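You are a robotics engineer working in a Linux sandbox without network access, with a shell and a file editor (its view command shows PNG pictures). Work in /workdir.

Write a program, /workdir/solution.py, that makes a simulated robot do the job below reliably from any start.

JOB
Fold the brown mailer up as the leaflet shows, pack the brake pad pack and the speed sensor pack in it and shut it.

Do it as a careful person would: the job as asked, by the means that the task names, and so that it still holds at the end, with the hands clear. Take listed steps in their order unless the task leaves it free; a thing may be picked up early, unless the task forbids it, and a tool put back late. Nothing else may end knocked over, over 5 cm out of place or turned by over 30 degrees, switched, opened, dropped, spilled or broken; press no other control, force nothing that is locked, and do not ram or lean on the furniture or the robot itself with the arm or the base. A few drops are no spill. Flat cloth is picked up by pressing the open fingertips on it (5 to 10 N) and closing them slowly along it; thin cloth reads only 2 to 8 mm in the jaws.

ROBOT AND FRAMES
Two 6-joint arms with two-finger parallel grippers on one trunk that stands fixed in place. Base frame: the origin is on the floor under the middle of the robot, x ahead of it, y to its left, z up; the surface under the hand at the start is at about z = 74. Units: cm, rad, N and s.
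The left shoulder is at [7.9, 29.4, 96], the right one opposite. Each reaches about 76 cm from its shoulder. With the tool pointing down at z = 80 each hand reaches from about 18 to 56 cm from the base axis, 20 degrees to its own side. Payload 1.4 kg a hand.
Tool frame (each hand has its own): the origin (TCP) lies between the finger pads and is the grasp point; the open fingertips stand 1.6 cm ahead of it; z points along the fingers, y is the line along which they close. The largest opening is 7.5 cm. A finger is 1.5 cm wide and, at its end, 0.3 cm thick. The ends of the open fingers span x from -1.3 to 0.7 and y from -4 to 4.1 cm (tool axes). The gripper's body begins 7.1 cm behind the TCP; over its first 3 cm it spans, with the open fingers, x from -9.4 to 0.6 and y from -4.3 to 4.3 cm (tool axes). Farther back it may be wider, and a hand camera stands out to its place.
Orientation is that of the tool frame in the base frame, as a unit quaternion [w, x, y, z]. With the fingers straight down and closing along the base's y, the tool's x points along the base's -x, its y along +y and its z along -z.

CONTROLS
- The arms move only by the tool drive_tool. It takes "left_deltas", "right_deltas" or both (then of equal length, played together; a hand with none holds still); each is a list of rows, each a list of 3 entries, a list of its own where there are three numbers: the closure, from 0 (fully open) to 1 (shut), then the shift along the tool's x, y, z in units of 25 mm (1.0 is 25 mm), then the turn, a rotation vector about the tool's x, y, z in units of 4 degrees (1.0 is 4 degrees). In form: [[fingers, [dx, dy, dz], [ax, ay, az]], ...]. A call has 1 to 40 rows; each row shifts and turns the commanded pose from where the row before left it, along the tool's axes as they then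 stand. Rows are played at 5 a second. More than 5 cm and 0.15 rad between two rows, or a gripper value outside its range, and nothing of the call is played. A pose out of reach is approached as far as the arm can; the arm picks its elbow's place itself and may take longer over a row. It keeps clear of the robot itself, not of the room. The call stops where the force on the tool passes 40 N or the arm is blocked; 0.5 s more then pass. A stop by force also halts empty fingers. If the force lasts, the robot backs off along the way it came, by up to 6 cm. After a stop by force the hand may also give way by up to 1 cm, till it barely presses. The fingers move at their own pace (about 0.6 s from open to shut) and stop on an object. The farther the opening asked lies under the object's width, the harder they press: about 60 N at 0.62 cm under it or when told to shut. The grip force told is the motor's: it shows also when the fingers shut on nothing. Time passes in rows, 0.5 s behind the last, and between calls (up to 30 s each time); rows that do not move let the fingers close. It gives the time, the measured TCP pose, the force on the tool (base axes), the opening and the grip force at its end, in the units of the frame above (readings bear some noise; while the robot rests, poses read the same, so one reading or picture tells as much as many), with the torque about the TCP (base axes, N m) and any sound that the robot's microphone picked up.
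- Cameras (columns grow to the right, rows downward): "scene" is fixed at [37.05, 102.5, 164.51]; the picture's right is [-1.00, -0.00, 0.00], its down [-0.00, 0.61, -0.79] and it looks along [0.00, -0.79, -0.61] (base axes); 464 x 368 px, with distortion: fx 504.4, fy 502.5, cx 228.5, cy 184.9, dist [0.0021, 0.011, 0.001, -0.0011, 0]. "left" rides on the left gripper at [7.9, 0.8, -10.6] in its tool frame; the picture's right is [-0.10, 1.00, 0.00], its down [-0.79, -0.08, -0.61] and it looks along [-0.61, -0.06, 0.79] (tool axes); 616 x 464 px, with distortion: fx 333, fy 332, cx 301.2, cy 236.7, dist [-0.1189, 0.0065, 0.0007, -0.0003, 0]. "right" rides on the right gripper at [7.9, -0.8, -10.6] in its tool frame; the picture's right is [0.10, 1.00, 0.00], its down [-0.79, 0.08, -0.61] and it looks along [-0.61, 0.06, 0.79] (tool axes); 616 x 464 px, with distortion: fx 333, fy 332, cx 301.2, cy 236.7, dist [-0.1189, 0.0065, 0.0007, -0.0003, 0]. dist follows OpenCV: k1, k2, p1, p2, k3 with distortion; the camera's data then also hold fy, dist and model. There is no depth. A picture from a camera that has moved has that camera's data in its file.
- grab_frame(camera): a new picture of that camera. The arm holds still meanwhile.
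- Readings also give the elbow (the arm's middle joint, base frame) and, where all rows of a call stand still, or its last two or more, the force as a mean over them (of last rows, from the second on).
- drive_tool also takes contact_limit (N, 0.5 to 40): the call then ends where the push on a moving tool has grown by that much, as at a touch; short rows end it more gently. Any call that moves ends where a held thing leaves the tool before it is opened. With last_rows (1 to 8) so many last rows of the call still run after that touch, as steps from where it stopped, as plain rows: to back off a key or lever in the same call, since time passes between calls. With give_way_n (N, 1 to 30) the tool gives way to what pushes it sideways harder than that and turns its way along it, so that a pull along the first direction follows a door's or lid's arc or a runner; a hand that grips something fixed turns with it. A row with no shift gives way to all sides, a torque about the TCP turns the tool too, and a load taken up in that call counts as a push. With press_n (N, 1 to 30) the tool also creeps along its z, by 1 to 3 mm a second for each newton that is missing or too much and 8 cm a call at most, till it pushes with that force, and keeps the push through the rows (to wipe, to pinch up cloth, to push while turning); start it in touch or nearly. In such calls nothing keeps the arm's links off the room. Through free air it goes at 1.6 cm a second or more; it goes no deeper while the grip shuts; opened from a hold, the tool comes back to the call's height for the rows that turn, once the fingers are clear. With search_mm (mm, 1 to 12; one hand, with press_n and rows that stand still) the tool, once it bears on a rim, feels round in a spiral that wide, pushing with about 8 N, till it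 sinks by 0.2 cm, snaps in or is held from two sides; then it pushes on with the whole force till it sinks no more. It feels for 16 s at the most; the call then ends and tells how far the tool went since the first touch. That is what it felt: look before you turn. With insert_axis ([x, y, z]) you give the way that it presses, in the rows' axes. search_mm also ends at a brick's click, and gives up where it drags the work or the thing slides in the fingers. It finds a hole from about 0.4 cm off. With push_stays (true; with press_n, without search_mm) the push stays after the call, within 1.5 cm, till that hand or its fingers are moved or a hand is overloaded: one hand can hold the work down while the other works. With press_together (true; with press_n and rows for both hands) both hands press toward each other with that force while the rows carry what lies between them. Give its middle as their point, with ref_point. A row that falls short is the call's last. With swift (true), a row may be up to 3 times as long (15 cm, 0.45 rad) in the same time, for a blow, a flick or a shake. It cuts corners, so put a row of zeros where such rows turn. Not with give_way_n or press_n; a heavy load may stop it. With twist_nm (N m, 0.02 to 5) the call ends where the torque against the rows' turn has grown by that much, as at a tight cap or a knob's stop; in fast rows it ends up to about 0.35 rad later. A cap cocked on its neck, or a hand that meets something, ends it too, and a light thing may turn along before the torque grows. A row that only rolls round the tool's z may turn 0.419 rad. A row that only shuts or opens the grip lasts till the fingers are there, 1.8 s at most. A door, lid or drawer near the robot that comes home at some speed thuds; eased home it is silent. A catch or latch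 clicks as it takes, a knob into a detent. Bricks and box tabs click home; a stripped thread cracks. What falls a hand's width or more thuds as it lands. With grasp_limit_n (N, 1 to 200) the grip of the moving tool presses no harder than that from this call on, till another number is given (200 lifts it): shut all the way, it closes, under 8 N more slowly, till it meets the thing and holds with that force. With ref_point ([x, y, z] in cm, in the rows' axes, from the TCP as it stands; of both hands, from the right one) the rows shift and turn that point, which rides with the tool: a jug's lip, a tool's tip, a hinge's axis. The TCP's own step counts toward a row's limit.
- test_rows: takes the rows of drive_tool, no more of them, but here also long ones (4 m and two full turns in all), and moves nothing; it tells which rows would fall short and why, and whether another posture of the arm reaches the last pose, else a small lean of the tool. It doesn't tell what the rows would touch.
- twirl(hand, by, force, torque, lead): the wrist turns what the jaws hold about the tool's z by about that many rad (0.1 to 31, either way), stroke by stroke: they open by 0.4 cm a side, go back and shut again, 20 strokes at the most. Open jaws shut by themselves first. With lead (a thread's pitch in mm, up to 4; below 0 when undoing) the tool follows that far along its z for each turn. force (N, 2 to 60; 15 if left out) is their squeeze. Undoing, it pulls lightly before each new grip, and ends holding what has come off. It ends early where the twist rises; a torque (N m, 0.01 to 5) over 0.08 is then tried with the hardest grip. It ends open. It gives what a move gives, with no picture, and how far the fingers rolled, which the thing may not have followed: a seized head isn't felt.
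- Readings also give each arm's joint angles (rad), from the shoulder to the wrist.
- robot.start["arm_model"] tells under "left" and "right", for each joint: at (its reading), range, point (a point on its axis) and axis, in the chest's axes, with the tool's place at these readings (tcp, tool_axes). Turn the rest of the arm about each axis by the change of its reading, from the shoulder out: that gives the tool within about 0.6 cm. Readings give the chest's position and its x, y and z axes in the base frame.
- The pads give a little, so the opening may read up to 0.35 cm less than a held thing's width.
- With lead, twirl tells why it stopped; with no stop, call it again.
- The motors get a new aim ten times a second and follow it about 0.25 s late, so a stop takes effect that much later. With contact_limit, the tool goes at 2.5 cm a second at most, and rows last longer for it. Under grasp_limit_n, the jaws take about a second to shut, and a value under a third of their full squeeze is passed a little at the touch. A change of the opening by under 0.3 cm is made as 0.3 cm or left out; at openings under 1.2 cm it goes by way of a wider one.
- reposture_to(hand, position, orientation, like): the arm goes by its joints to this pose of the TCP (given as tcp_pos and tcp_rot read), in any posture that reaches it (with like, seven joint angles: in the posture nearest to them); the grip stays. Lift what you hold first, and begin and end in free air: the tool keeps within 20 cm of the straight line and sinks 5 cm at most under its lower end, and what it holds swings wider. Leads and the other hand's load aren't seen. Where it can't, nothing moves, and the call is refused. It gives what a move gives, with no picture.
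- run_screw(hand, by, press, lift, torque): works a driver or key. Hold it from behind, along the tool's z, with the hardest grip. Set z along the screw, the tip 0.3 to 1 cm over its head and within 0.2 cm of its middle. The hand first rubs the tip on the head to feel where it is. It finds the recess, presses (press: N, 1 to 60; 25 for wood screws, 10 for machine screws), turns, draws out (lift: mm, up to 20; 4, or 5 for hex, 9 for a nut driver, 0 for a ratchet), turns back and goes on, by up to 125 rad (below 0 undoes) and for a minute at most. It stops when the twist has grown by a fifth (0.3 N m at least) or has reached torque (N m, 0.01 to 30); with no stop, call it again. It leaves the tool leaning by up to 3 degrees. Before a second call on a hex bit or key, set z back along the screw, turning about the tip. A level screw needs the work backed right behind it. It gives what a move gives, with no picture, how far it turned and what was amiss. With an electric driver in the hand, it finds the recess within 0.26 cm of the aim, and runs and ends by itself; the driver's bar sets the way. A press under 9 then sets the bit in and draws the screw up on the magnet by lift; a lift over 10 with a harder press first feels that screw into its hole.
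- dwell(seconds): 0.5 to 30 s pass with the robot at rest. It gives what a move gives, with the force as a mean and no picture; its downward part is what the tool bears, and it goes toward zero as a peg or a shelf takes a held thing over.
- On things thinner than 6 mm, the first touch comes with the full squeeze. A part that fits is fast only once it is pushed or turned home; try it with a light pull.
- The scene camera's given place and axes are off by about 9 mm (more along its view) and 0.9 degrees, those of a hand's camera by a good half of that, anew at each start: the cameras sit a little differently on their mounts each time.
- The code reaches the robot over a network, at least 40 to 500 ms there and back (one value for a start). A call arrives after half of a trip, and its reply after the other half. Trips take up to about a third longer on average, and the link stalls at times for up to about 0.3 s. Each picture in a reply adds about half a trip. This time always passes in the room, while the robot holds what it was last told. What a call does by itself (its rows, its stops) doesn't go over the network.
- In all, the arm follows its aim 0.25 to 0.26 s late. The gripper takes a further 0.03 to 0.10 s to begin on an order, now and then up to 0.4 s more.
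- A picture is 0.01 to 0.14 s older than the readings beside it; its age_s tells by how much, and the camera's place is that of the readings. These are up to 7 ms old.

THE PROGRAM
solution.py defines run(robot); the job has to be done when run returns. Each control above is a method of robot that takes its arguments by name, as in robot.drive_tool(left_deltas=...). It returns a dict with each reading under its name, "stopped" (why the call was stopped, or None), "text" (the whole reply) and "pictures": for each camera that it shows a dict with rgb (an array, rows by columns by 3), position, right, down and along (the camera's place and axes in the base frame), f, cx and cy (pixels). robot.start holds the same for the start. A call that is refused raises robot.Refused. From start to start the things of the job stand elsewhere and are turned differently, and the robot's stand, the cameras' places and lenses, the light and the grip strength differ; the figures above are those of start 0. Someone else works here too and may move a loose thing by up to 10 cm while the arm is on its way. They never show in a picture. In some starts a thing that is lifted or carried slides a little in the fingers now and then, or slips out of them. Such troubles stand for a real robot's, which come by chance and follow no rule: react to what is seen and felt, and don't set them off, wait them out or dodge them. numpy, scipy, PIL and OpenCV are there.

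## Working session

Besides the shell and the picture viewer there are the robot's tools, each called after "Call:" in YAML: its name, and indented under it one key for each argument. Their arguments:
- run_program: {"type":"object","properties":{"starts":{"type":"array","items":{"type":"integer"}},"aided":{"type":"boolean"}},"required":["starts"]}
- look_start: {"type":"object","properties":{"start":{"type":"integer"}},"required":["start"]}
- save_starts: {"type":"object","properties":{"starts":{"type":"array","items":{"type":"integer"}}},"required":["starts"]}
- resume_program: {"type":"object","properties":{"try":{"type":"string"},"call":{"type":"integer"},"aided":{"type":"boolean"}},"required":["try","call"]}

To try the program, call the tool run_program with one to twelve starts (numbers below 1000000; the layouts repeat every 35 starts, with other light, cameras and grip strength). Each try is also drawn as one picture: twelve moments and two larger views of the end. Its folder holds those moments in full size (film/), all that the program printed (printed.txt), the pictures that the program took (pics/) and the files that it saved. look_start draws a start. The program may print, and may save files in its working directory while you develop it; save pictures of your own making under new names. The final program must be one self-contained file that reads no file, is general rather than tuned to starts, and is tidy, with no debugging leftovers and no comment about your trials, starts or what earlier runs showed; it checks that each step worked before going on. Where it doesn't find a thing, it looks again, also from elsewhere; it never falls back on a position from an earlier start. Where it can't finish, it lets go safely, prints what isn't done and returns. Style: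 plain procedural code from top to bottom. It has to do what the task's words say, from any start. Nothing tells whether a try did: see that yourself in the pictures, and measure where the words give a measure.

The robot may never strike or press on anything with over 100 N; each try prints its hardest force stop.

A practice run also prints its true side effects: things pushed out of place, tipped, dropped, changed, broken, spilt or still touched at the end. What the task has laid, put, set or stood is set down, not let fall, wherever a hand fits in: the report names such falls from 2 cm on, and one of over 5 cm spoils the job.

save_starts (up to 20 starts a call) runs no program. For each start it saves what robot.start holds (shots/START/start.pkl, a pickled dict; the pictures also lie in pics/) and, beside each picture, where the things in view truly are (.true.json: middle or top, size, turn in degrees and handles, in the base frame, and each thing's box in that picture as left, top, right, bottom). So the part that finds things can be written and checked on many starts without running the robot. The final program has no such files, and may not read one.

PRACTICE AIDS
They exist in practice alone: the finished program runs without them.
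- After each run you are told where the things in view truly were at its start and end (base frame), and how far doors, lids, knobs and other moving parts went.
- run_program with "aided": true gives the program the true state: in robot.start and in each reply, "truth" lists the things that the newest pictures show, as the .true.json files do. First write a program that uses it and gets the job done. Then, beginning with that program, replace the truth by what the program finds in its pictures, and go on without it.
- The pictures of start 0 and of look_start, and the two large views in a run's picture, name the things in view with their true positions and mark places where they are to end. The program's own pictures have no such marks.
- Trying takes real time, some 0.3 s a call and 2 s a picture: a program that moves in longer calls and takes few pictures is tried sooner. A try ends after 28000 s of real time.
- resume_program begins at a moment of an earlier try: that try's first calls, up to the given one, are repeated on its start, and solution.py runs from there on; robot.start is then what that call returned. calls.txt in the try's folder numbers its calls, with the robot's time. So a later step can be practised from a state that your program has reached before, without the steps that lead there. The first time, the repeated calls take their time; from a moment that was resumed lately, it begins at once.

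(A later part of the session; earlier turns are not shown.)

```bash
cd /workdir && wc -l src/*.py && cat src/m_job.py && cat mk.sh && cat exp_full.py
```

```text
   343 src/a_arm.py
   140 src/d_model.py
   255 src/e_plan.py
   365 src/f_cam.py
   141 src/g_hands.py
   151 src/h_find.py
   177 src/i_packs.py
   119 src/j_place.py
   306 src/k_fold.py
   143 src/l_lid.py
   116 src/m_job.py
   130 src/x_dev.py
  2386 total


# ---------------------------------------------------------------- the job

def fold(name):
    return S["folds"][name]


def bring_home(slack):
    achieve("bring the box home", lambda: near_to(S["home"], slack), lambda: carry_box(S["home"]), tries=6)


def bend(what, name, least, step, most=130):
    """Works on one crease until it rests at some least angle."""
    def from_home():
        if S["attempt"]:
            attempt = S["attempt"]
            bring_home(1.0)
            S["attempt"] = attempt
        step()

    achieve(what, lambda: fold(name) >= least, from_home, {name: range(0, most + 1, 5)}, tries=5)


def lay_out():
    survey()
    choose_places()
    dev_note("places", S["first"], S["home"])
    withdraw()
    for name in PACKS:
        achieve("set the %s aside" % name, lambda: name in S["packs"] and not in_the_way(S["packs"][name]["at"]), lambda: park(name))
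    achieve("turn the blank", lambda: near_to(S["first"], 4) and room_for_walls(S["box"]) > 0.4, lambda: drag_blank(S["first"]), tries=10)
    track(views_round(5))


def fold_front_and_back():
    shapes = [(share * angle, angle) for share in (0, 1) for angle in range(0, 96, 5)]
    achieve("raise the front and back walls", lambda: min(fold("front"), fold("back")) - fold("base") > 40, raise_walls,
            {("base", "back"): shapes, "back": (), "front": range(0, 96, 5)}, tries=6)
    bring_home(2.5)
    bend("stand the front wall up", "front", 78, lambda: overbend_front(1))


def fold_ears():
    bring_home(3.5)
    for name in ("back ear+", "front ear+", "back ear-", "front ear-"):
        bend("fold the " + name[:-1], name, 78, lambda: fold_ear(name))


def lift_flap(side, least):
    bend("raise a side wall", "outer" + MARK[side], least, lambda: raise_side(side), 90)


def lock_side(side):
    def step():
        bring_home(2.5)
        lift_flap(side, 30)
        roll_side(side)

    flap = tuple(name + MARK[side] for name in ("outer", "top", "inner"))
    shapes = [(90, 82, 98), (90, 70, 108)] + [(a, b, c) for a in (40, 55, 70, 85) for b in (5, 25, 45, 65) for c in (5, 25, 45, 65)]
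    S["clicks"] = 0
    achieve("lock a side wall", lambda: S["clicks"] and rolled(side), step,
            {flap: shapes, **{name: () for name in flap}, "back": range(50, 95, 5), "wing" + MARK[side]: range(0, 80, 8)}, tries=6)
    fix({**dict(zip(flap, shapes[0])), "front ear" + MARK[side]: 90, "back ear" + MARK[side]: 90, "front": 89, "back": 90, "base": 0})


def fold_sides():
    for side in (-1, 1):
        lift_flap(side, 33)
    for side in (1, -1):
        lock_side(side)


def pack_both():
    for name, side in ((BRAKE, -1), (SENSOR, 1)):
        achieve("pack the " + name, lambda: stowed(name), lambda: put_in(name, side), tries=6)
        S["packs"].pop(name)


def fold_lid():
    bend("crease the tuck", "tuck", 25, crease_tuck)
    bend("fold the tuck", "tuck", 50, palm_tuck)
    for side in (-1, 1):
        bend("fold a wing", "wing" + MARK[side], 84, lambda: fold_wing(side))


def shut_lid():
    def step():
        if fold("lid") > 72:
            return press_lid()
        if fold("lid") < 25:
            bring_home(2.0)
        swing_lid()

    shapes = [(lid, tuck) for lid in range(0, 66, 8) for tuck in (65, 80)] + [(lid, 178 - lid) for lid in range(70, 92, 3)]
    achieve("shut the lid", lid_is_shut, step, {("lid", "tuck"): shapes, "lid": (), "tuck": ()}, tries=5)


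STAGES = (lay_out, fold_front_and_back, fold_ears, fold_sides, pack_both, fold_lid, shut_lid)


def run(robot):
    set_up(robot)
    left = list(STAGES)
    try:
        while left:
            left[0]()
            left.pop(0)
    except (Hitch, robot.Refused) as hitch:
        print("Stopped: %s. Not done: %s." % (hitch, ", ".join(stage.__name__.replace("_", " ") for stage in left)))
    for ending in (hands_off, withdraw) if left else (withdraw,):
        try:
            ending()
        except (Hitch, robot.Refused) as hitch:
            print("While taking the hands away: %s." % hitch)
cd /workdir; cat src/[a-w]_*.py src/x_dev.py ${1:-exp.py} > solution.py
def run(robot):
    begin(robot); stages(0); wait(10); peek('end',('left','right'))
```

```bash
cd /workdir && cat src/a_arm.py
```

```text
"""Folds a mailer from its flat blank, lays two packs in it and shuts it.

The mailer is a model of hinged panels. Its pose and its crease angles are fitted to the hand cameras' pictures,
together with the arms' own errors. A step is a way of fingertip stops in the mailer's frame (origin in the middle
of the base, y toward the lid); the hands stand so that they keep clear, and the step is repeated until the pictures
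show that it is done. Lengths are in cm, forces in N, creases and headings in degrees, joints in rad.
"""

import re

import cv2
import numpy as np
from scipy.optimize import least_squares
from scipy.spatial.transform import Rotation

TABLE = 74.0
HANDS = ("left", "right")
SIDE = {"left": 1, "right": -1}
OTHER = {"left": "right", "right": "left"}
DOWN = np.diag([-1.0, 1.0, -1.0])
TIP = 1.6
JAW = 7.5
BACKLASH = np.array([3.2, 1.5, 0.5, 3.3, 3.3, 4.5]) * 1e-3
DRAG_UP = np.array([6.0, 23.0, 13.0, 22.0, 19.0, 19.0]) * 1e-3
DRAG_DOWN = np.array([6.0, 29.0, 20.0, 24.0, 20.0, 19.0]) * 1e-3
STIFFNESS = np.array([80.0, 80.0, 80.0, 10.0, 10.0, 10.0])
# An arm's errors: joint offsets, camera shift and turn, sag of four joints, shoulder shift and turn.
ERROR_MEAN = np.r_[np.zeros(12), 0.008, 0.009, 0.011, -0.005, 0, 0, 0, 0, -0.008, 0]
ERROR_SPREAD = np.r_[0.012, 0.02, 0.02, 0.035, 0.035, 0.04, [0.5] * 3, [0.008] * 3, [0.006] * 4, 0.6, 0.4, 0.25, [0.006] * 3]

S = {}


class Hitch(Exception):
    """A step could not be done this time."""


# ---------------------------------------------------------------- geometry

def turn(axis, degrees):
    return Rotation.from_euler(axis, degrees, degrees=True).as_matrix()


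def spin(vector):
    return cv2.Rodrigues(np.asarray(vector, float))[0]


def unspin(R):
    return Rotation.from_matrix(R).as_rotvec()


def unit(v):
    v = np.asarray(v, float)
    return v / np.linalg.norm(v)


def frame(z, x):
    z = unit(z)
    x = unit(np.asarray(x, float) - z * np.dot(x, z))
    return np.c_[x, np.cross(z, x), z]


def wrap(degrees):
    return (degrees + 180.0) % 360.0 - 180.0


# ---------------------------------------------------------------- the arms

def about(axis, angle):
    """The turn about one of the three axes, for any number of angles."""
    R = np.zeros(np.shape(angle) + (3, 3))
    a, b = (axis + 1) % 3, (axis + 2) % 3
    R[..., axis, axis] = 1
    R[..., a, a] = R[..., b, b] = np.cos(angle)
    R[..., b, a] = np.sin(angle)
    R[..., a, b] = -R[..., b, a]
    return R


def links(hand, q):
    """The shoulder, the elbow, the forearm's end and the wrist, for any number of postures."""
    slopes = np.stack([0 * q[..., 0] + np.pi / 2, q[..., 1], q[..., 1] + q[..., 2] - 0.2402, q[..., 1:4].sum(-1)])
    lengths = np.array([2, 26.4, 25.22, 7.4]).reshape((4,) + (1,) * (q.ndim - 1))
    out, up = np.cumsum(lengths * np.sin(slopes), 0), np.cumsum(lengths * np.cos(slopes), 0)
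    return np.stack([6 + out * np.cos(q[..., 0]), 30 * SIDE[hand] + out * np.sin(q[..., 0]), 96 + up], -1)


def forward(hand, q):
    """The TCP's pose at the given joint angles, as the robot reckons it."""
    R = about(2, q[..., 0]) @ about(1, q[..., 1:4].sum(-1) - np.pi) @ about(0, q[..., 4]) @ about(2, q[..., 5]) @ DOWN
    return links(hand, q)[3] + 16.63 * R[..., 2] + 4.4 * R[..., 0], R


def inverse(hand, p, R):
    """The joint angles for poses, and the room that is left to the nearest limit (below 0: out of reach)."""
    w = p - 16.63 * R[..., 2] - 4.4 * R[..., 0] - [6, 30 * SIDE[hand], 96]
    yaw = np.arctan2(w[..., 1], w[..., 0])
    M = about(2, -yaw) @ R @ DOWN
    pitch, roll = np.arctan2(M[..., 0, 2], M[..., 2, 2]), np.arctan2(M[..., 1, 0], M[..., 1, 1])
    lean = -np.arcsin(np.clip(M[..., 1, 2], -1, 1))
    out, up = np.hypot(w[..., 0], w[..., 1]) - 2 + 7.4 * np.sin(pitch), w[..., 2] + 7.4 * np.cos(pitch)
    span = np.hypot(out, up)
    bend = np.arccos(np.clip((span ** 2 - 26.4 ** 2 - 25.22 ** 2) / (2 * 26.4 * 25.22), -1, 1))
    shoulder = np.arctan2(out, up) - np.arctan2(25.22 * np.sin(bend), 26.4 + 25.22 * np.cos(bend))
    elbow = bend + 0.2402
    q = np.stack([yaw, shoulder, elbow, pitch - shoulder - elbow + np.pi, lean, roll], -1)
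    return q, np.min([(51.62 - span) / 10, 1.536 - abs(q[..., 3]), 1.536 - abs(lean), 2.06 - abs(roll), 3.05 - elbow], 0)


def deflection(q, errors):
    """How far the links stand from what the motors read: offsets, and sag under their own weight."""
    q = q.T
    pitch = q[1] + q[2] + q[3] - np.pi
    wrist = -np.sin(pitch) * (7.4 + 5.6 * np.cos(q[4]))
    elbow = wrist + 50.4 * np.sin(q[1] + q[2] - 0.2402)
    shoulder = elbow + 92.4 * np.sin(q[1])
    load = np.array([0 * pitch, shoulder / 100, elbow / 50, wrist / 10, np.sin(q[4]) * np.cos(pitch), 0 * pitch]).T
    return errors[:6] + np.r_[0, errors[12:16], 0] * load


def true_pose(hand, q, lag=0.0, errors=None):
    errors = S[hand]["errors"] if errors is None else errors
    p, R = forward(hand, q + deflection(q, errors) - BACKLASH * lag)
    foot, lean = np.array([6, 30 * SIDE[hand], 92.0]), spin(errors[19:22])
    return foot + lean @ (p - foot) + errors[16:19], lean @ R


def joints_for(hand, p, R):
    """The motor angles that truly bring the TCP to any number of poses, and the room left to the limits."""
    errors = S[hand]["errors"]
    foot, lean = np.array([6, 30 * SIDE[hand], 92.0]), spin(errors[19:22])
    q, room = inverse(hand, foot + (p - errors[16:19] - foot) @ lean, lean.T @ R)
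    q = q - deflection(q - deflection(q, errors), errors)
    return q, np.minimum(room, ([1.536, 1.536, 2.06] - abs(q[..., 3:])).min(-1))


def effort(hand, q, force):
    """How far the motors have to aim beyond any number of postures for the fingertips to push with a force and a torque."""
    if not np.any(force):
        return 0 * q
    (p, R), (moved, turned) = forward(hand, q[..., None, :]), forward(hand, q[..., None, :] + 1e-5 * np.eye(6))
    twist = (turned @ np.swapaxes(R, -1, -2))[..., [2, 0, 1], [1, 2, 0]]
    return ((moved - p + TIP * (turned - R)[..., 2]) @ force[:3] / 100 + twist @ force[3:]) / 1e-5 / STIFFNESS


def listen(reply):
    S["clicks"] += str(reply.get("heard")).count("click")
    return reply


def take_readings(reply):
    S["reply"] = listen(reply)
    for hand in HANDS:
        arm, j, side = S[hand], reply[hand + "_joint angles"], SIDE[hand]
        arm["q"] = np.array([-side * j[0], j[1], j[3], j[4], side * (j[5] - np.pi / 2), side * j[6]])
        arm["opening"], arm["squeeze"] = reply[hand + "_opening"], reply[hand + "_finger_force"]
        arm.setdefault("aim", arm["q"].copy())
        arm.setdefault("asked", arm["opening"])
        pull = arm["aim"] - arm["q"] - effort(hand, arm["q"], arm["force"])
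        arm["lag"] = np.clip(pull / np.where(pull > 0, DRAG_UP, DRAG_DOWN), -1, 1)


def set_up(robot):
    S.clear()
    S.update(robot=robot, box=np.array([200.0, 0, 0]), home=np.array([43.0, 0, -90]), folds=dict(FLAT), packs={}, clicks=0, fixed={}, attempt=0,
             inside=np.full(GRID.shape[:2], 99.0), apart=np.full(GRID.shape[:2], 99.0),
             spread=np.diag(np.r_[np.zeros(FOLDS.stop), ERROR_SPREAD, ERROR_SPREAD] ** 2))
    for hand in HANDS:
        S[hand] = {"errors": ERROR_MEAN.copy(), "force": np.zeros(6), "load": 0.0, "whites": [], "outmost": 2.0, "bumps": []}
    take_readings(robot.start)


def pose_of(hand):
    """Where the fingertips truly are, and the tool's axes."""
    p, R = true_pose(hand, S[hand]["q"], S[hand]["lag"])
    return p + TIP * R[:, 2], R


def rows_for(aims):
    """For each hand, the rows that take it through its list of (motor aim, opening), and the aims before and after each row."""
    count = max(len(steps) for steps in aims.values())
    steps = {hand: [(S[hand]["aim"], None)] + list(s) + [s[-1]] * (count - len(s)) for hand, s in aims.items()}
    rows, ends = {hand: [] for hand in aims}, {hand: [s[0]] for hand, s in steps.items()}
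    for k in range(count):
        parts = 1
        for hand, s in steps.items():
            (p0, R0), (p1, R1) = forward(hand, s[k][0]), forward(hand, s[k + 1][0])
            parts = max(parts, int(max(np.linalg.norm(p1 - p0) / 4.6, np.linalg.norm(unspin(R0.T @ R1)) / 0.14)) + 1)
        for hand, s in steps.items():
            between, closure = np.linspace(s[k][0], s[k + 1][0], parts + 1), float(np.clip(1 - s[k + 1][1] / JAW, 0, 1))
            for q0, q1 in zip(between[:-1], between[1:]):
                (p0, R0), (p1, R1) = forward(hand, q0), forward(hand, q1)
                rows[hand].append([closure, (R0.T @ (p1 - p0) / 2.5).tolist(), (np.degrees(unspin(R0.T @ R1)) / 4).tolist()])
                ends[hand].append((q1, s[k + 1][1]))
    return rows, ends


def hemmed_in(hand):
    """Whether an arm has so little room on its own side that it has to stay in front of the chest."""
    return S[hand]["outmost"] < -0.3


def room_outside(hand, q):
    """How far any number of postures are from the leaves on an arm's outer side, and from where it has bumped into something."""
    swing = SIDE[hand] * q[..., 0]
    room = S[hand]["outmost"] + 0.08 - swing
    for bump in S[hand]["bumps"]:
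        room = np.minimum(room, np.maximum(SIDE[hand] * bump[0] - 0.01 - swing, np.abs(q[..., 1] - bump[1] - 0.03) - 0.15))
    return room


def note_bump(hand, reason):
    """Notes the posture of an arm that something holds up on its outer side."""
    arm = S[hand]
    by_leaves = hemmed_in(hand) and SIDE[hand] * arm["q"][0] > arm["outmost"] - 0.12 and not arm["force"].any()
    held_up = hand + " hand): the arm was blocked" in reason if reason else SIDE[hand] * (arm["aim"][0] - arm["q"][0]) > 0.035
    if held_up and (by_leaves or "upper arm on something outside" in reason):
        arm["bumps"].append(arm["q"][:2])
        dev_note("bump", hand, arm["q"] * 100)


def take_stop(reason, moving):
    """A stop takes the load off both hands; after a harmless one, a hand that was holding the work takes it up again."""
    # A light pinch reads as a lost thing, and a hard push together with the joints' friction as an overload.
    pushing_hard = [hand + " hand): the force" for hand in HANDS if np.linalg.norm(S[hand]["force"][:3]) > 14.5]
    S["harmless"] = any(why in reason for why in ["left the tool", "blocked"] + pushing_hard)
    holding = {hand: [(q, S[hand]["asked"]) for q in np.linspace(S[hand]["q"], S[hand]["aim"], 6)[1:]]
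               for hand in HANDS if S["harmless"] and hand not in moving and S[hand]["force"].any()}
    for hand in HANDS:
        S[hand].update(aim=S[hand]["q"].copy(), force=S[hand]["force"] * (hand in holding))
    if holding and not play(holding):
        S["harmless"] = False


def play(aims):
    """Plays, for each hand named, a list of (motor aim, opening). Says whether all of it was played."""
    rows, ends = rows_for(aims)
    total = len(next(iter(rows.values())))
    for first in range(0, total, 40):
        reply = S["robot"].drive_tool(**{hand + "_deltas": rows[hand][first:first + 40] for hand in rows})
        short = re.search(r"as far as the arm can: row (\d+).*?short by ([\d.]+) cm", reply["text"])
        played = first + int(short[1]) if short else min(first + 40, total)
        for hand in rows:
            (before, _), (aim, asked) = ends[hand][played - 1:played + 1]
            missed = min(float(short[2]) / (2.5 * np.linalg.norm(rows[hand][played - 1][1]) + 0.01), 1) if short else 0
            S[hand].update(aim=aim + missed * (before - aim), asked=asked)
        take_readings(reply)
        dev_reply(reply)
        for hand in rows:
            note_bump(hand, reply["stopped"] or "")
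        if reply["stopped"]:
            take_stop(reply["stopped"], rows)
            return False
        if short:
            S["harmless"] = False
            for hand in rows:
                S[hand]["force"] = np.zeros(6)
            return False
    return True


def within_limits(q, margin=0.0):
    return np.clip(q, np.add([-2.5, -1.5, 0.27, -1.53, -1.53, -2.05], margin), np.subtract([2.5, 2.05, 3.04, 1.53, 1.53, 2.05], margin))


def against_friction(hand, route):
    """For a route of (posture, opening, force), motor aims that lead each joint by its friction and its load."""
    arm = S[hand]
    lag, before, aims = arm["lag"], arm["q"], []
    for q, opening, force in route:
        lag = np.clip(lag + (q - before) / 0.003, -1, 1)
        before, arm["force"] = q, force
        lead = lag * (np.where(lag > 0, DRAG_UP, DRAG_DOWN) + BACKLASH) + effort(hand, q, force)
        aims.append((within_limits(q + lead), opening))
    return aims


def stop(tip, R=np.eye(3), opening=0.0, force=(0, 0, 0), step=1.5, exact=0.0, **more):
    """A point on a hand's way: step is its pace there in cm a row, exact how near it has to come."""
    return dict(tip=np.asarray(tip, float), R=R, opening=opening, force=np.r_[force, 0, 0, 0.0][:6], step=step, exact=exact, **more)


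def route_through(hand, way):
    route, last = [], stop(*pose_of(hand), opening=S[hand]["asked"], force=S[hand]["force"])
    for goal in way:
        swing = unspin(last["R"].T @ goal["R"])
        rows = max(np.linalg.norm(goal["tip"] - last["tip"]) / goal["step"], np.linalg.norm(swing) / min(0.13, 0.1 * goal["step"]),
                   np.linalg.norm(goal["force"] - last["force"]) / 3, abs(goal["opening"] - last["opening"]) / goal["step"] / 1.5)
        rows = goal.get("rows", int(rows) + 1)
        for t in np.arange(1, rows + 1) / rows:
            tip, opening, force = [last[key] + (goal[key] - last[key]) * t for key in ("tip", "opening", "force")]
            R = last["R"] @ spin(swing * t)
            q, room = joints_for(hand, tip - TIP * R[:, 2], R)
            if room < -0.1:
                raise Hitch("a pose is out of the %s arm's reach" % hand)
            route.append((q, opening, force))
        last = goal
    return route


def move(hand, way):
    """Takes the fingertips along a way of stops. Says whether nothing stopped them."""
    first = 0
    for k, goal in enumerate(way):
        if goal["exact"] or goal.get("pause") or S.get('verbose',0)>1 or k == len(way) - 1:
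            for _ in range(3):
                aims = against_friction(hand, route_through(hand, way[first:k + 1]))
                if play({hand: aims + aims[-1:] * int(goal.get("pause", 0) / 0.2)}):
                    break
                first += int(np.argmin([np.linalg.norm(pose_of(hand)[0] - s["tip"]) for s in way[first:k + 1]]))
                if not S["harmless"] or np.linalg.norm(pose_of(hand)[0] - way[first]["tip"]) > 3:
                    return False
            if goal["exact"]:
                settle(hand, goal)
            dev_stop(hand, goal)
            if np.linalg.norm(pose_of(hand)[0] - goal["tip"]) > goal.get("near", 99):
                return False
            first = k + 1
    return True


def settle(hand, goal, tries=4):
    """Corrects each joint by what it still misses."""
    arm = S[hand]
    wanted = joints_for(hand, goal["tip"] - TIP * goal["R"][:, 2], goal["R"])[0]
    for _ in range(tries):
        if not goal["exact"] < np.linalg.norm(pose_of(hand)[0] - goal["tip"]) < goal.get("mend", 1.2):
            break
        miss = wanted - (arm["q"] - BACKLASH * arm["lag"])
        drag = np.where(miss > 0, DRAG_UP, -DRAG_DOWN)
        rest = arm["q"] + effort(hand, arm["q"], arm["force"])
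        aim = np.where((arm["aim"] - rest) / drag > 0.4, arm["aim"] + miss, rest + miss + 0.8 * drag)
        aim = np.where(np.abs(miss) > [0.0012, 0.0015, 0.0015, 0.003, 0.004, 0.01], aim, arm["aim"])
        if not play({hand: [(within_limits(aim), arm["asked"])]}):
            break


def jaws(hand, opening, rows=2):
    play({hand: [(S[hand]["aim"], opening)] * rows})


def wait(seconds):
    take_readings(S["robot"].dwell(seconds=seconds))
```

```bash
cd /workdir && cat src/e_plan.py src/g_hands.py
```

```text
# ---------------------------------------------------------------- choosing how the hands stand

UP = np.array([0.0, 0.0, 1.0])
CHEST = np.array([14.6, 40, 85.3])
FINGERS = 2 * len(FINGER)
TIPS = np.r_[np.tile(FINGER[:, 2] > -0.5, 2), np.zeros(len(BODY) + 11, bool)]
HULL = np.array([[0, 3.3, -0.4, 3.5], [0, -3.3, -0.4, 3.5], [-4.3, 0, -7.3, 8.5], [8.7, 0, -12.1, 3.5]])
SWAYING = ("lid", "tuck", "wing+", "wing-")
COARSE = np.r_[np.tile((FINGER[:, 2] > 1.2) | (FINGER[:, 2] < -2.5), 2), np.ones(len(BODY) + 11, bool)]


def to_room(point):
    origin, B = box_frame(S["box"])
    return origin + B @ np.asarray(point, float)


def to_mailer(points, box=None):
    origin, B = box_frame(S["box"] if box is None else box)
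    return (points - origin) @ B


def pokes(toward, spread, tilts, best, step=30):
    """Tool axes that point down and, tilted, toward a heading or beside it, at any roll; with what each costs."""
    options = []
    for tilt in tilts:
        for aside in spread if tilt else [0]:
            R = turn("z", np.degrees(np.arctan2(toward[1], toward[0])) + aside) @ turn("y", -tilt) @ DOWN
            options += [(R @ turn("z", roll), abs(tilt - best) / 150 + abs(aside) / 300) for roll in range(0, 360, step)]
    return options


def straddles(across, pitches, best=0.0):
    """Tool axes whose fingers close along a line, pitched about it; with what each costs."""
    across = unit(across)
    z = unit(across * across[2] - UP)
    return [(spin(across * np.radians(pitch)) @ frame(z, flip * np.cross(across, z)), abs(pitch - best) / 150)
            for pitch in pitches for flip in (1, -1)]


def clearance(centres, radii, at):
    """How clear an arm's balls are, at a stop, of the card, the table and the packs: 1 is ample, 0 touches.

    The fingertips may touch the panels that the stop names under touch, the whole fingers those under grip.
    """
    local, folds = to_mailer(centres, at.get("box")), dict(S["folds"], **at.get("folds", {}))
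    finger = np.arange(len(radii)) < FINGERS
    ample, gap = np.where(finger, 0.5, 1.3), np.full(local.shape[:-1], 99.0)
    for name, near in gaps_to_card(local, folds):
        if name in at.get("clasp", ()):
            continue
        if name in at.get("grip", ()):
            near = near + 99 * finger
        elif name in at.get("touch", ()):
            near = near + 99 * TIPS + 0.4 * finger
        elif name in SWAYING:
            near = near - at.get("sway", 0.1) * np.maximum(local[..., 2] - 3, 0)
        gap = np.minimum(gap, near)
    gap = np.min([gap, np.where(TIPS, 99, centres[..., 2] - TABLE), gap_to_things(centres)], 0)
    for name, pack in S["packs"].items():
        if name not in at.get("grip", ()):
            near = (centres - pack["at"]) @ turn("z", pack["yaw"]) - [0, 0, pack["size"][2] / 2]
            gap = np.minimum(gap, np.linalg.norm(np.maximum(np.abs(near) - pack["size"] / 2, 0), axis=-1) - 0.5)
    return ((gap - radii) / ample).min(-1)


def gap_to_chest(points):
    return np.linalg.norm(np.maximum(np.abs(points) - CHEST, 0), axis=-1)


def gap_to_body(hand, q):
    """How far the hull that the robot keeps round a hand is from its chest and shoulders."""
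    p, R = forward(hand, q)
    centres = np.abs(p[..., None, :] + HULL[:, :3] @ np.swapaxes(R, -1, -2))
    shoulder = np.linalg.norm(np.maximum(np.abs(centres - [6.8, 30, 92]) - [0, 0, 5], 0), axis=-1) - 3.7
    return (np.minimum(gap_to_chest(centres), shoulder) - HULL[:, 3]).min(-1)


def gap_between(a, a_radii, b, b_radii):
    a, b = a[..., COARSE, :], b[..., COARSE, :]
    squares = (a ** 2).sum(-1)[..., :, None] + (b ** 2).sum(-1)[..., None, :] - 2 * a @ np.swapaxes(b, -1, -2)
    return (np.sqrt(np.maximum(squares, 0)) - a_radii[COARSE, None] - b_radii[COARSE]).min((-1, -2))


def rate(hand, way, options, keep):
    """The best of the options (axes, cost, shift) for a hand to go a way: (score, axes, shift, balls at each stop)."""
    axes, costs = np.array([o[0] for o in options]), np.array([o[1] for o in options])
    shifts = np.array([o[2] if len(o) > 2 else np.zeros(3) for o in options])
    costs = costs + 0.25 * (S["attempt"] > 0) * np.random.default_rng(S["attempt"]).random(len(costs))
    poses, score = [], np.ones(len(options))
    for s in way:
        origin, B = box_frame(s.get("box", S["box"]))
        R = B @ s["R"] @ axes
        p = origin + (s["tip"] + shifts @ s["R"].T) @ B.T - TIP * R[..., 2]
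        poses.append((p, R))
        q, room = joints_for(hand, p, R)
        room = np.minimum(room, 1.5 * room_outside(hand, q))
        aim = q + effort(hand, q, (s["force"].reshape(2, 3) @ B.T).ravel())
        # An arm that stays too far behind its aim counts as blocked.
        lead = np.linalg.norm(forward(hand, aim)[0] - p, axis=1)
        score = np.min([score, (room - 0.01) / 0.15, (14 - lead) / 1.5, (gap_to_body(hand, np.stack([q, aim])).min(0) - 1) / 2.5], 0)
    alive, balls = np.nonzero(score > 0)[0], []
    if not len(alive):
        return []
    for s, (p, R) in zip(way, poses):
        balls.append(arm_balls(hand, inverse(hand, p[alive], R[alive])[0], s["opening"]))
        score[alive] = np.minimum(score[alive], clearance(*balls[-1], s))
    centres = np.stack([b[0] for b in balls], 1).astype(np.float32)
    order = [k for k in np.argsort(costs[alive] - score[alive])[:keep] if score[alive[k]] > 0]
    return [dict(hand=hand, score=score[alive[k]], cost=costs[alive[k]], axes=axes[alive[k]], shift=shifts[alive[k]], balls=centres[k],
                 radii=balls[0][1]) for k in order]


def grips(inward, pitches, best=0.0):
    """Tool axes, in a flat panel's frame, that take it by its faces; with what each costs."""
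    z = np.r_[inward, 0.0]
    return [(turn("z", p) @ frame(z, flip * np.cross(UP, z)), abs(p - best) / 150) for p in pitches for flip in (1, -1)]


def shifted(options, shifts):
    """Each of the options at each of some shifts (x, y, z, cost)."""
    return [(R, cost + shift[3], np.array(shift[:3], float)) for R, cost in options for shift in shifts]


def holding_way(way):
    return [stop([0, 0, 0.3], force=-20 * UP, folds=s.get("folds", {}), touch=s.get("under", ("base", "outer+", "outer-"))) for s in way]


def holds(spots, tilts=(0, 15, 28, 40, 50)):
    """Ways to press a closed hand on any of some spots (x, y, z, cost)."""
    return shifted([(R, np.arccos(-R[2, 2]) / 4) for R, _ in pokes([1, 0], range(0, 360, 30), tilts, 0)[::2]], spots)


def standing(hand):
    """An arm where it is, in the form of a rated option."""
    centres, radii = arm_balls(hand, S[hand]["q"] + deflection(S[hand]["q"], S[hand]["errors"]), S[hand]["opening"])
    return dict(hand=hand, score=1.0, cost=0.0, balls=centres[None], radii=radii)


def gap_to_other(plan):
    """How far a hand is, at the first stop of its plan, from the other arm where that is now."""
    return gap_between(plan["balls"][0], plan["radii"], standing(OTHER[plan["hand"]])["balls"][0], plan["radii"])


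def best_plan(way, options, other_way=None, other_options=None, hands=HANDS):
    """Which hand goes a way and how, and how the other goes its own (without one, it stays where it is); or None."""
    best, plan = -9.0, None
    for hand in hands:
        firsts = rate(hand, way, options, 40)
        seconds = rate(OTHER[hand], other_way, other_options, 250) if firsts and other_way else [standing(OTHER[hand])]
        count = min(len(way), len(other_way or way))
        for first in firsts if seconds else []:
            if first["score"] - first["cost"] <= best:
                break
            apart = gap_between(first["balls"][:count], first["radii"], np.array([s["balls"][:count] for s in seconds]), first["radii"]).min(1)
            score = np.minimum(np.minimum([s["score"] for s in seconds], (apart - 2.5) / 3.5), first["score"])
            total = np.where(score > 0, score - first["cost"] - [s["cost"] for s in seconds], -9)
            if total.max() > best:
                k = total.argmax()
                best, plan = total[k], dict(first, score=score[k], other=seconds[k])
    return plan


def homes_round(steps, reach):
    """Poses on a grid about the box's home, the nearest first, that are on the table and off other things."""
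    shifts = steps * (np.array(list(np.ndindex(*[2 * n + 1 for n in reach]))) - reach)
    margin = min(8, S["inside"][cell(S["home"])])
    return [home for home in S["home"] + shifts[np.argsort(np.linalg.norm(shifts * [1.2, 1, 0.3], axis=1))]
            if 32 < home[0] < 51 and S["inside"][cell(home)] >= margin and gap_to_things(corners_of(home, S["folds"])).min() > 1.5]


def choose(way, options, other_way=None, other_options=None, hands=HANDS):
    """The best plan; where there is none, or at first a poor one, a pose with a better one becomes the box's home."""
    plan, kept = best_plan(way, options, other_way, other_options, hands), S["home"]
    best = plan["score"] + 0.1 if plan else 0.0
    if not plan or plan["score"] < 0.2 and S["attempt"] < 2:
        for steps, reach, enough in (([2, 3, 8], (1, 2, 1), 0.5), ([3.5, 4, 11], (3, 5, 6), 0.3), ([1.5, 2, 4], (1, 1, 1), 0.6)):
            for home in homes_round(steps, reach):
                there = [stops and [dict(s, box=home) for s in stops] for stops in (way, other_way)]
                other = best < enough and best_plan(there[0], options, there[1], other_options, hands)
                if other and other["score"] > best + 0.05:
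                    S["home"], best = home, other["score"]
        dev_note("home", S["home"], best)
    if not plan or S["home"] is not kept:
        raise Hitch("the hands need more room for this")
    dev_plan(plan)
    return plan


def in_room(plan, way):
    """A way in the mailer's frame, as the chosen hand goes it."""
    stops = []
    for s in way:
        origin, B = box_frame(s.get("box", S["box"]))
        stops.append(dict(s, tip=origin + B @ (s["tip"] + s["R"] @ plan["shift"]), R=B @ s["R"] @ plan["axes"], force=(s["force"].reshape(2, 3) @ B.T).ravel()))
    return stops


def free_route(hand, end, opening):
    """The corners of a route by the joints to a posture, over or round whatever is in the way."""
    arm, other, side = S[hand], S[OTHER[hand]], SIDE[hand]
    start, obstacle = arm["q"], arm_balls(OTHER[hand], other["q"], other["opening"])
    outmost = arm["outmost"] - 0.27 if hemmed_in(hand) else max(side * start[0], side * end[0], min(0.45, arm["outmost"]))
    chance, best, t = np.random.default_rng(0), (-99.0, None), np.linspace(0, 1, 12)[:, None]
    for attempt in range(80):
        lift = np.array([0, -0.12 * min(attempt, 3 + attempt % 3), 0, 0, 0, 0])
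        vias = [within_limits(q + lift + chance.normal(0, [0.3, 0.15, 0.15, 0.2, 0.2, 0.3]) * (attempt > 5), 0.06) for q in (start, end)]
        for via in vias:
            via[0] = side * min(side * via[0], outmost)
        corners = [start] + vias + [end]
        path = np.concatenate([a + (b - a) * t for a, b in zip(corners[:-1], corners[1:])])
        centres, radii = arm_balls(hand, path + deflection(start, arm["errors"]), opening)
        clear = np.min([clearance(centres, radii + arm["load"] * TIPS, {}) / 2.5, gap_between(centres, radii, *obstacle) / 5,
                        gap_to_body(hand, path) / 2.5, room_outside(hand, path) / 0.04], 0)
        tips = forward(hand, path)[0]
        needed = np.minimum(min(clear[0], 1) + np.linalg.norm(tips - tips[0], axis=1) / 8 - 0.15,
                            min(clear[-1], 1) + np.linalg.norm(tips - tips[-1], axis=1) / 8 - 0.15)
        margin = (clear - np.minimum(needed, 1)).min()
        if margin > best[0]:
            best = margin, corners
        if margin >= 0:
            break
    dev_travel(hand, attempt, best[0])
    return best[1]


def travel(hand, goal):
    """Goes to a stop through free air. An arm that is held up goes back the way it came."""
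    arm = S[hand]
    start, end = arm["q"], within_limits(joints_for(hand, goal["tip"] - TIP * goal["R"][:, 2], goal["R"])[0])
    corners, route, bumps = free_route(hand, end, max(arm["asked"], goal["opening"])), [], len(arm["bumps"])
    for a, b in zip(corners[:-1], corners[1:]):
        rows = int(np.ceil(max(np.linalg.norm(forward(hand, a)[0] - forward(hand, b)[0]) / 3.5, np.abs(a - b).max() / 0.125)))
        route += [(a + (b - a) * k / rows, arm["asked"], np.zeros(6)) for k in range(1, rows + 1)]
    route.append((end, goal["opening"], np.zeros(6)))
    if not play({hand: against_friction(hand, route)}) and np.abs(end - arm["q"]).max() > 0.1 or len(arm["bumps"]) > bumps:
        gone = int(np.argmin([np.abs(q - arm["q"]).max() for q, _, _ in route]))
        play({hand: against_friction(hand, route[:gone][::-1] + [(start, *route[0][1:])])})
        raise Hitch("the %s arm was stopped on its way" % hand)
    # In free air, what the joints miss tells how far the motors' aim has strayed from where it is thought to be.
    miss = end - arm["q"] + BACKLASH * arm["lag"]
    dev_miss(hand, goal, miss)
    arm["aim"] = arm["aim"] - np.clip(0.8 * miss - 0.5 * np.clip(miss, -0.012, 0.012), -0.06, 0.06) * (not arm["load"])
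    if goal["exact"]:
        settle(hand, goal)


def reaches(hand, goal):
    """Goes to a stop that can be done without. Says whether it got there."""
    try:
        travel(hand, goal)
    except Hitch:
        return False
    return True


# ---------------------------------------------------------------- what every step needs

ALL = tuple(PANELS)
MARK = {1: "+", -1: "-"}


def posture_stop(hand, q):
    """The stop of an open hand at a posture that is given for the left arm, and mirrored for the right."""
    p, R = true_pose(hand, np.array(q) * [SIDE[hand], 1, 1, 1, SIDE[hand], SIDE[hand]])
    return stop(p + TIP * R[:, 2], R, JAW)


def withdraw(hands=HANDS, fully=False):
    """Takes hands to where they are out of the way and their cameras see the mailer; fully, to their shoulders."""
    for hand in hands:
        aside = np.clip(SIDE[hand] * S["box"][1], -25, 0) + np.clip(SIDE[hand] * S["box"][1] - 10, 0, 25) * hemmed_in(OTHER[hand])
        swing = min(0.45 + aside / 45, S[hand]["outmost"] - 0.27 * hemmed_in(hand))
        rest = posture_stop(hand, [swing, -0.07, 1.6, 1.45, 0, 0] if fully or hemmed_in(hand) else [swing, 0.36, 1.85, 1.29, -1.03, 1.1])
        if np.linalg.norm(pose_of(hand)[0] - rest["tip"]) > 4 and not reaches(hand, rest):
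            travel(hand, rest)


def free_hands():
    return [hand for hand in HANDS if np.linalg.norm(S[hand]["force"]) < 3]


def observe(worked=None, stir=1.0):
    """Brings the belief up to date with a picture from each hand that bears no load. Says whether they fit."""
    return track([look(hand) for hand in free_hands()], worked, stir)


def overlooks(point):
    """Ways for a hand to stand off a point so that its camera sees it past the chest; with what each costs."""
    return [(R, 1 + R[2, 2] + max(1 - gap_to_chest(to_room(point + R @ [4, 0, -13])) / 9, 0), -15 * R[:, 2])
            for R, _ in pokes([1, 0], range(0, 360, 30), (0, 25, 50), 0)]


def views_round(count):
    """Views of the mailer from postures that differ as much as they can."""
    views = []
    for hand in HANDS:
        withdraw([OTHER[hand]])
        way, taken = [stop([0, 2, 4], opening=JAW)], [S[hand]["q"]]
        goals = [in_room(plan, way)[0] for plan in rate(hand, way, overlooks(way[0]["tip"]), 999) if plan["score"] > 0.9 and gap_to_other(plan) > 6]
        postures = np.array([inverse(hand, goal["tip"], goal["R"])[0] for goal in goals])
        for _ in range(count if goals else 0):
            k = np.linalg.norm((postures[:, None] - taken) * [2, 2, 2, 1, 1, 0.4], axis=2).min(1).argmax()
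            taken.append(postures[k])
            if reaches(hand, goals[k]):
                views.append(look(hand))
    withdraw()
    return views


def go(plan, way):
    if not move(plan["hand"], in_room(plan, way)):
        raise Hitch("the %s hand was held up" % plan["hand"])


def approach(plan, first):
    """The chosen hand comes to a stop and makes sure from there where the mailer is."""
    travel(plan["hand"], in_room(plan, [first])[0])
    before = S["box"].copy()
    if not observe(stir=0.5) or np.abs((S["box"] - before) * [1, 1, 0.3]).max() > 2.5:
        raise Hitch("the mailer is not where it was")


def follow(plan, way):
    approach(plan, way[0])
    go(plan, way[1:])


def press(plan, force):
    """Sets a closed hand on its spot and keeps it pressing there."""
    follow(plan, [stop([0, 0, 4]), stop([0, 0, 1.1], exact=0.25), stop([0, 0, 0.3], step=0.3), stop([0, 0, 0.3], force=-force * UP)])


def let_go(hand, opening=0.0):
    """Takes the load off a hand, opens it if asked, and draws it back along its fingers or upward."""
    tip, R = pose_of(hand)
    move(hand, [stop(tip, R, S[hand]["asked"])])
    if opening:
        jaws(hand, opening, 3)
    away = -R[:, 2] if opening else unit(UP - R[:, 2])
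    for back in (6.5 * away, 4 * away, 2 * (away + UP), 2 * away, 2 * UP):
        q, room = joints_for(hand, tip + back - TIP * R[:, 2], R)
        if room > 0 and gap_to_body(hand, q) > 1:
            return move(hand, [stop(tip + back, R, S[hand]["asked"], step=2)])


def hands_off():
    """Sets down what is carried, and lets go of everything."""
    S.pop("hold", None)
    for hand in sorted(HANDS, key=lambda hand: np.linalg.norm(S[hand]["force"])):
        tip, R = pose_of(hand)
        if S[hand]["load"] and S[hand]["squeeze"] > 8:
            for height in np.arange(tip[2] - 1, TABLE, -1):
                lower = stop([*tip[:2], height], R, S[hand]["asked"], step=0.5, near=1.2)
                if joints_for(hand, lower["tip"] - TIP * R[:, 2], R)[1] < 0 or not move(hand, [lower]):
                    break
        S[hand]["load"] = 0.0
        if tip[2] < TABLE + 22:
            let_go(hand, np.clip(S[hand]["asked"] + 1.4, 3, JAW))


def take_stock(worked):
    """Looks at what a step has done, if need be from other sides."""
    withdraw(free_hands())
    if not observe(worked):
        hands_off()
        anywhere = {name: range(0, 121, 8) for name in ALL[1:] if S["folds"][name] > 10}
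        if not any(track(views_round(count), {**worked, **anywhere}, 2.0) for count in (3, 5)):
            raise Hitch("the mailer is not to be seen")


def achieve(what, done, step, worked=None, tries=4):
    """Repeats a step until the pictures show that it is done; worked names the creases that it bends."""
    for attempt in range(tries):
        if done():
            return
        try:
            S["attempt"] = attempt
            step()
        except Hitch as hitch:
            print("%s: %s" % (what, hitch))
            hands_off()
        take_stock(worked or {})
        if S.get("hold") and not done():
            release()
            take_stock(worked or {})
        dev_step(what)
    if not done():
        raise Hitch("could not " + what)


def riding(name, point, folds, **more):
    """A stop that rides on a panel."""
    R, t = folded(dict(S["folds"], **folds))[name]
    return stop(R @ np.asarray(point, float) + t, R, folds=folds, **more)
```

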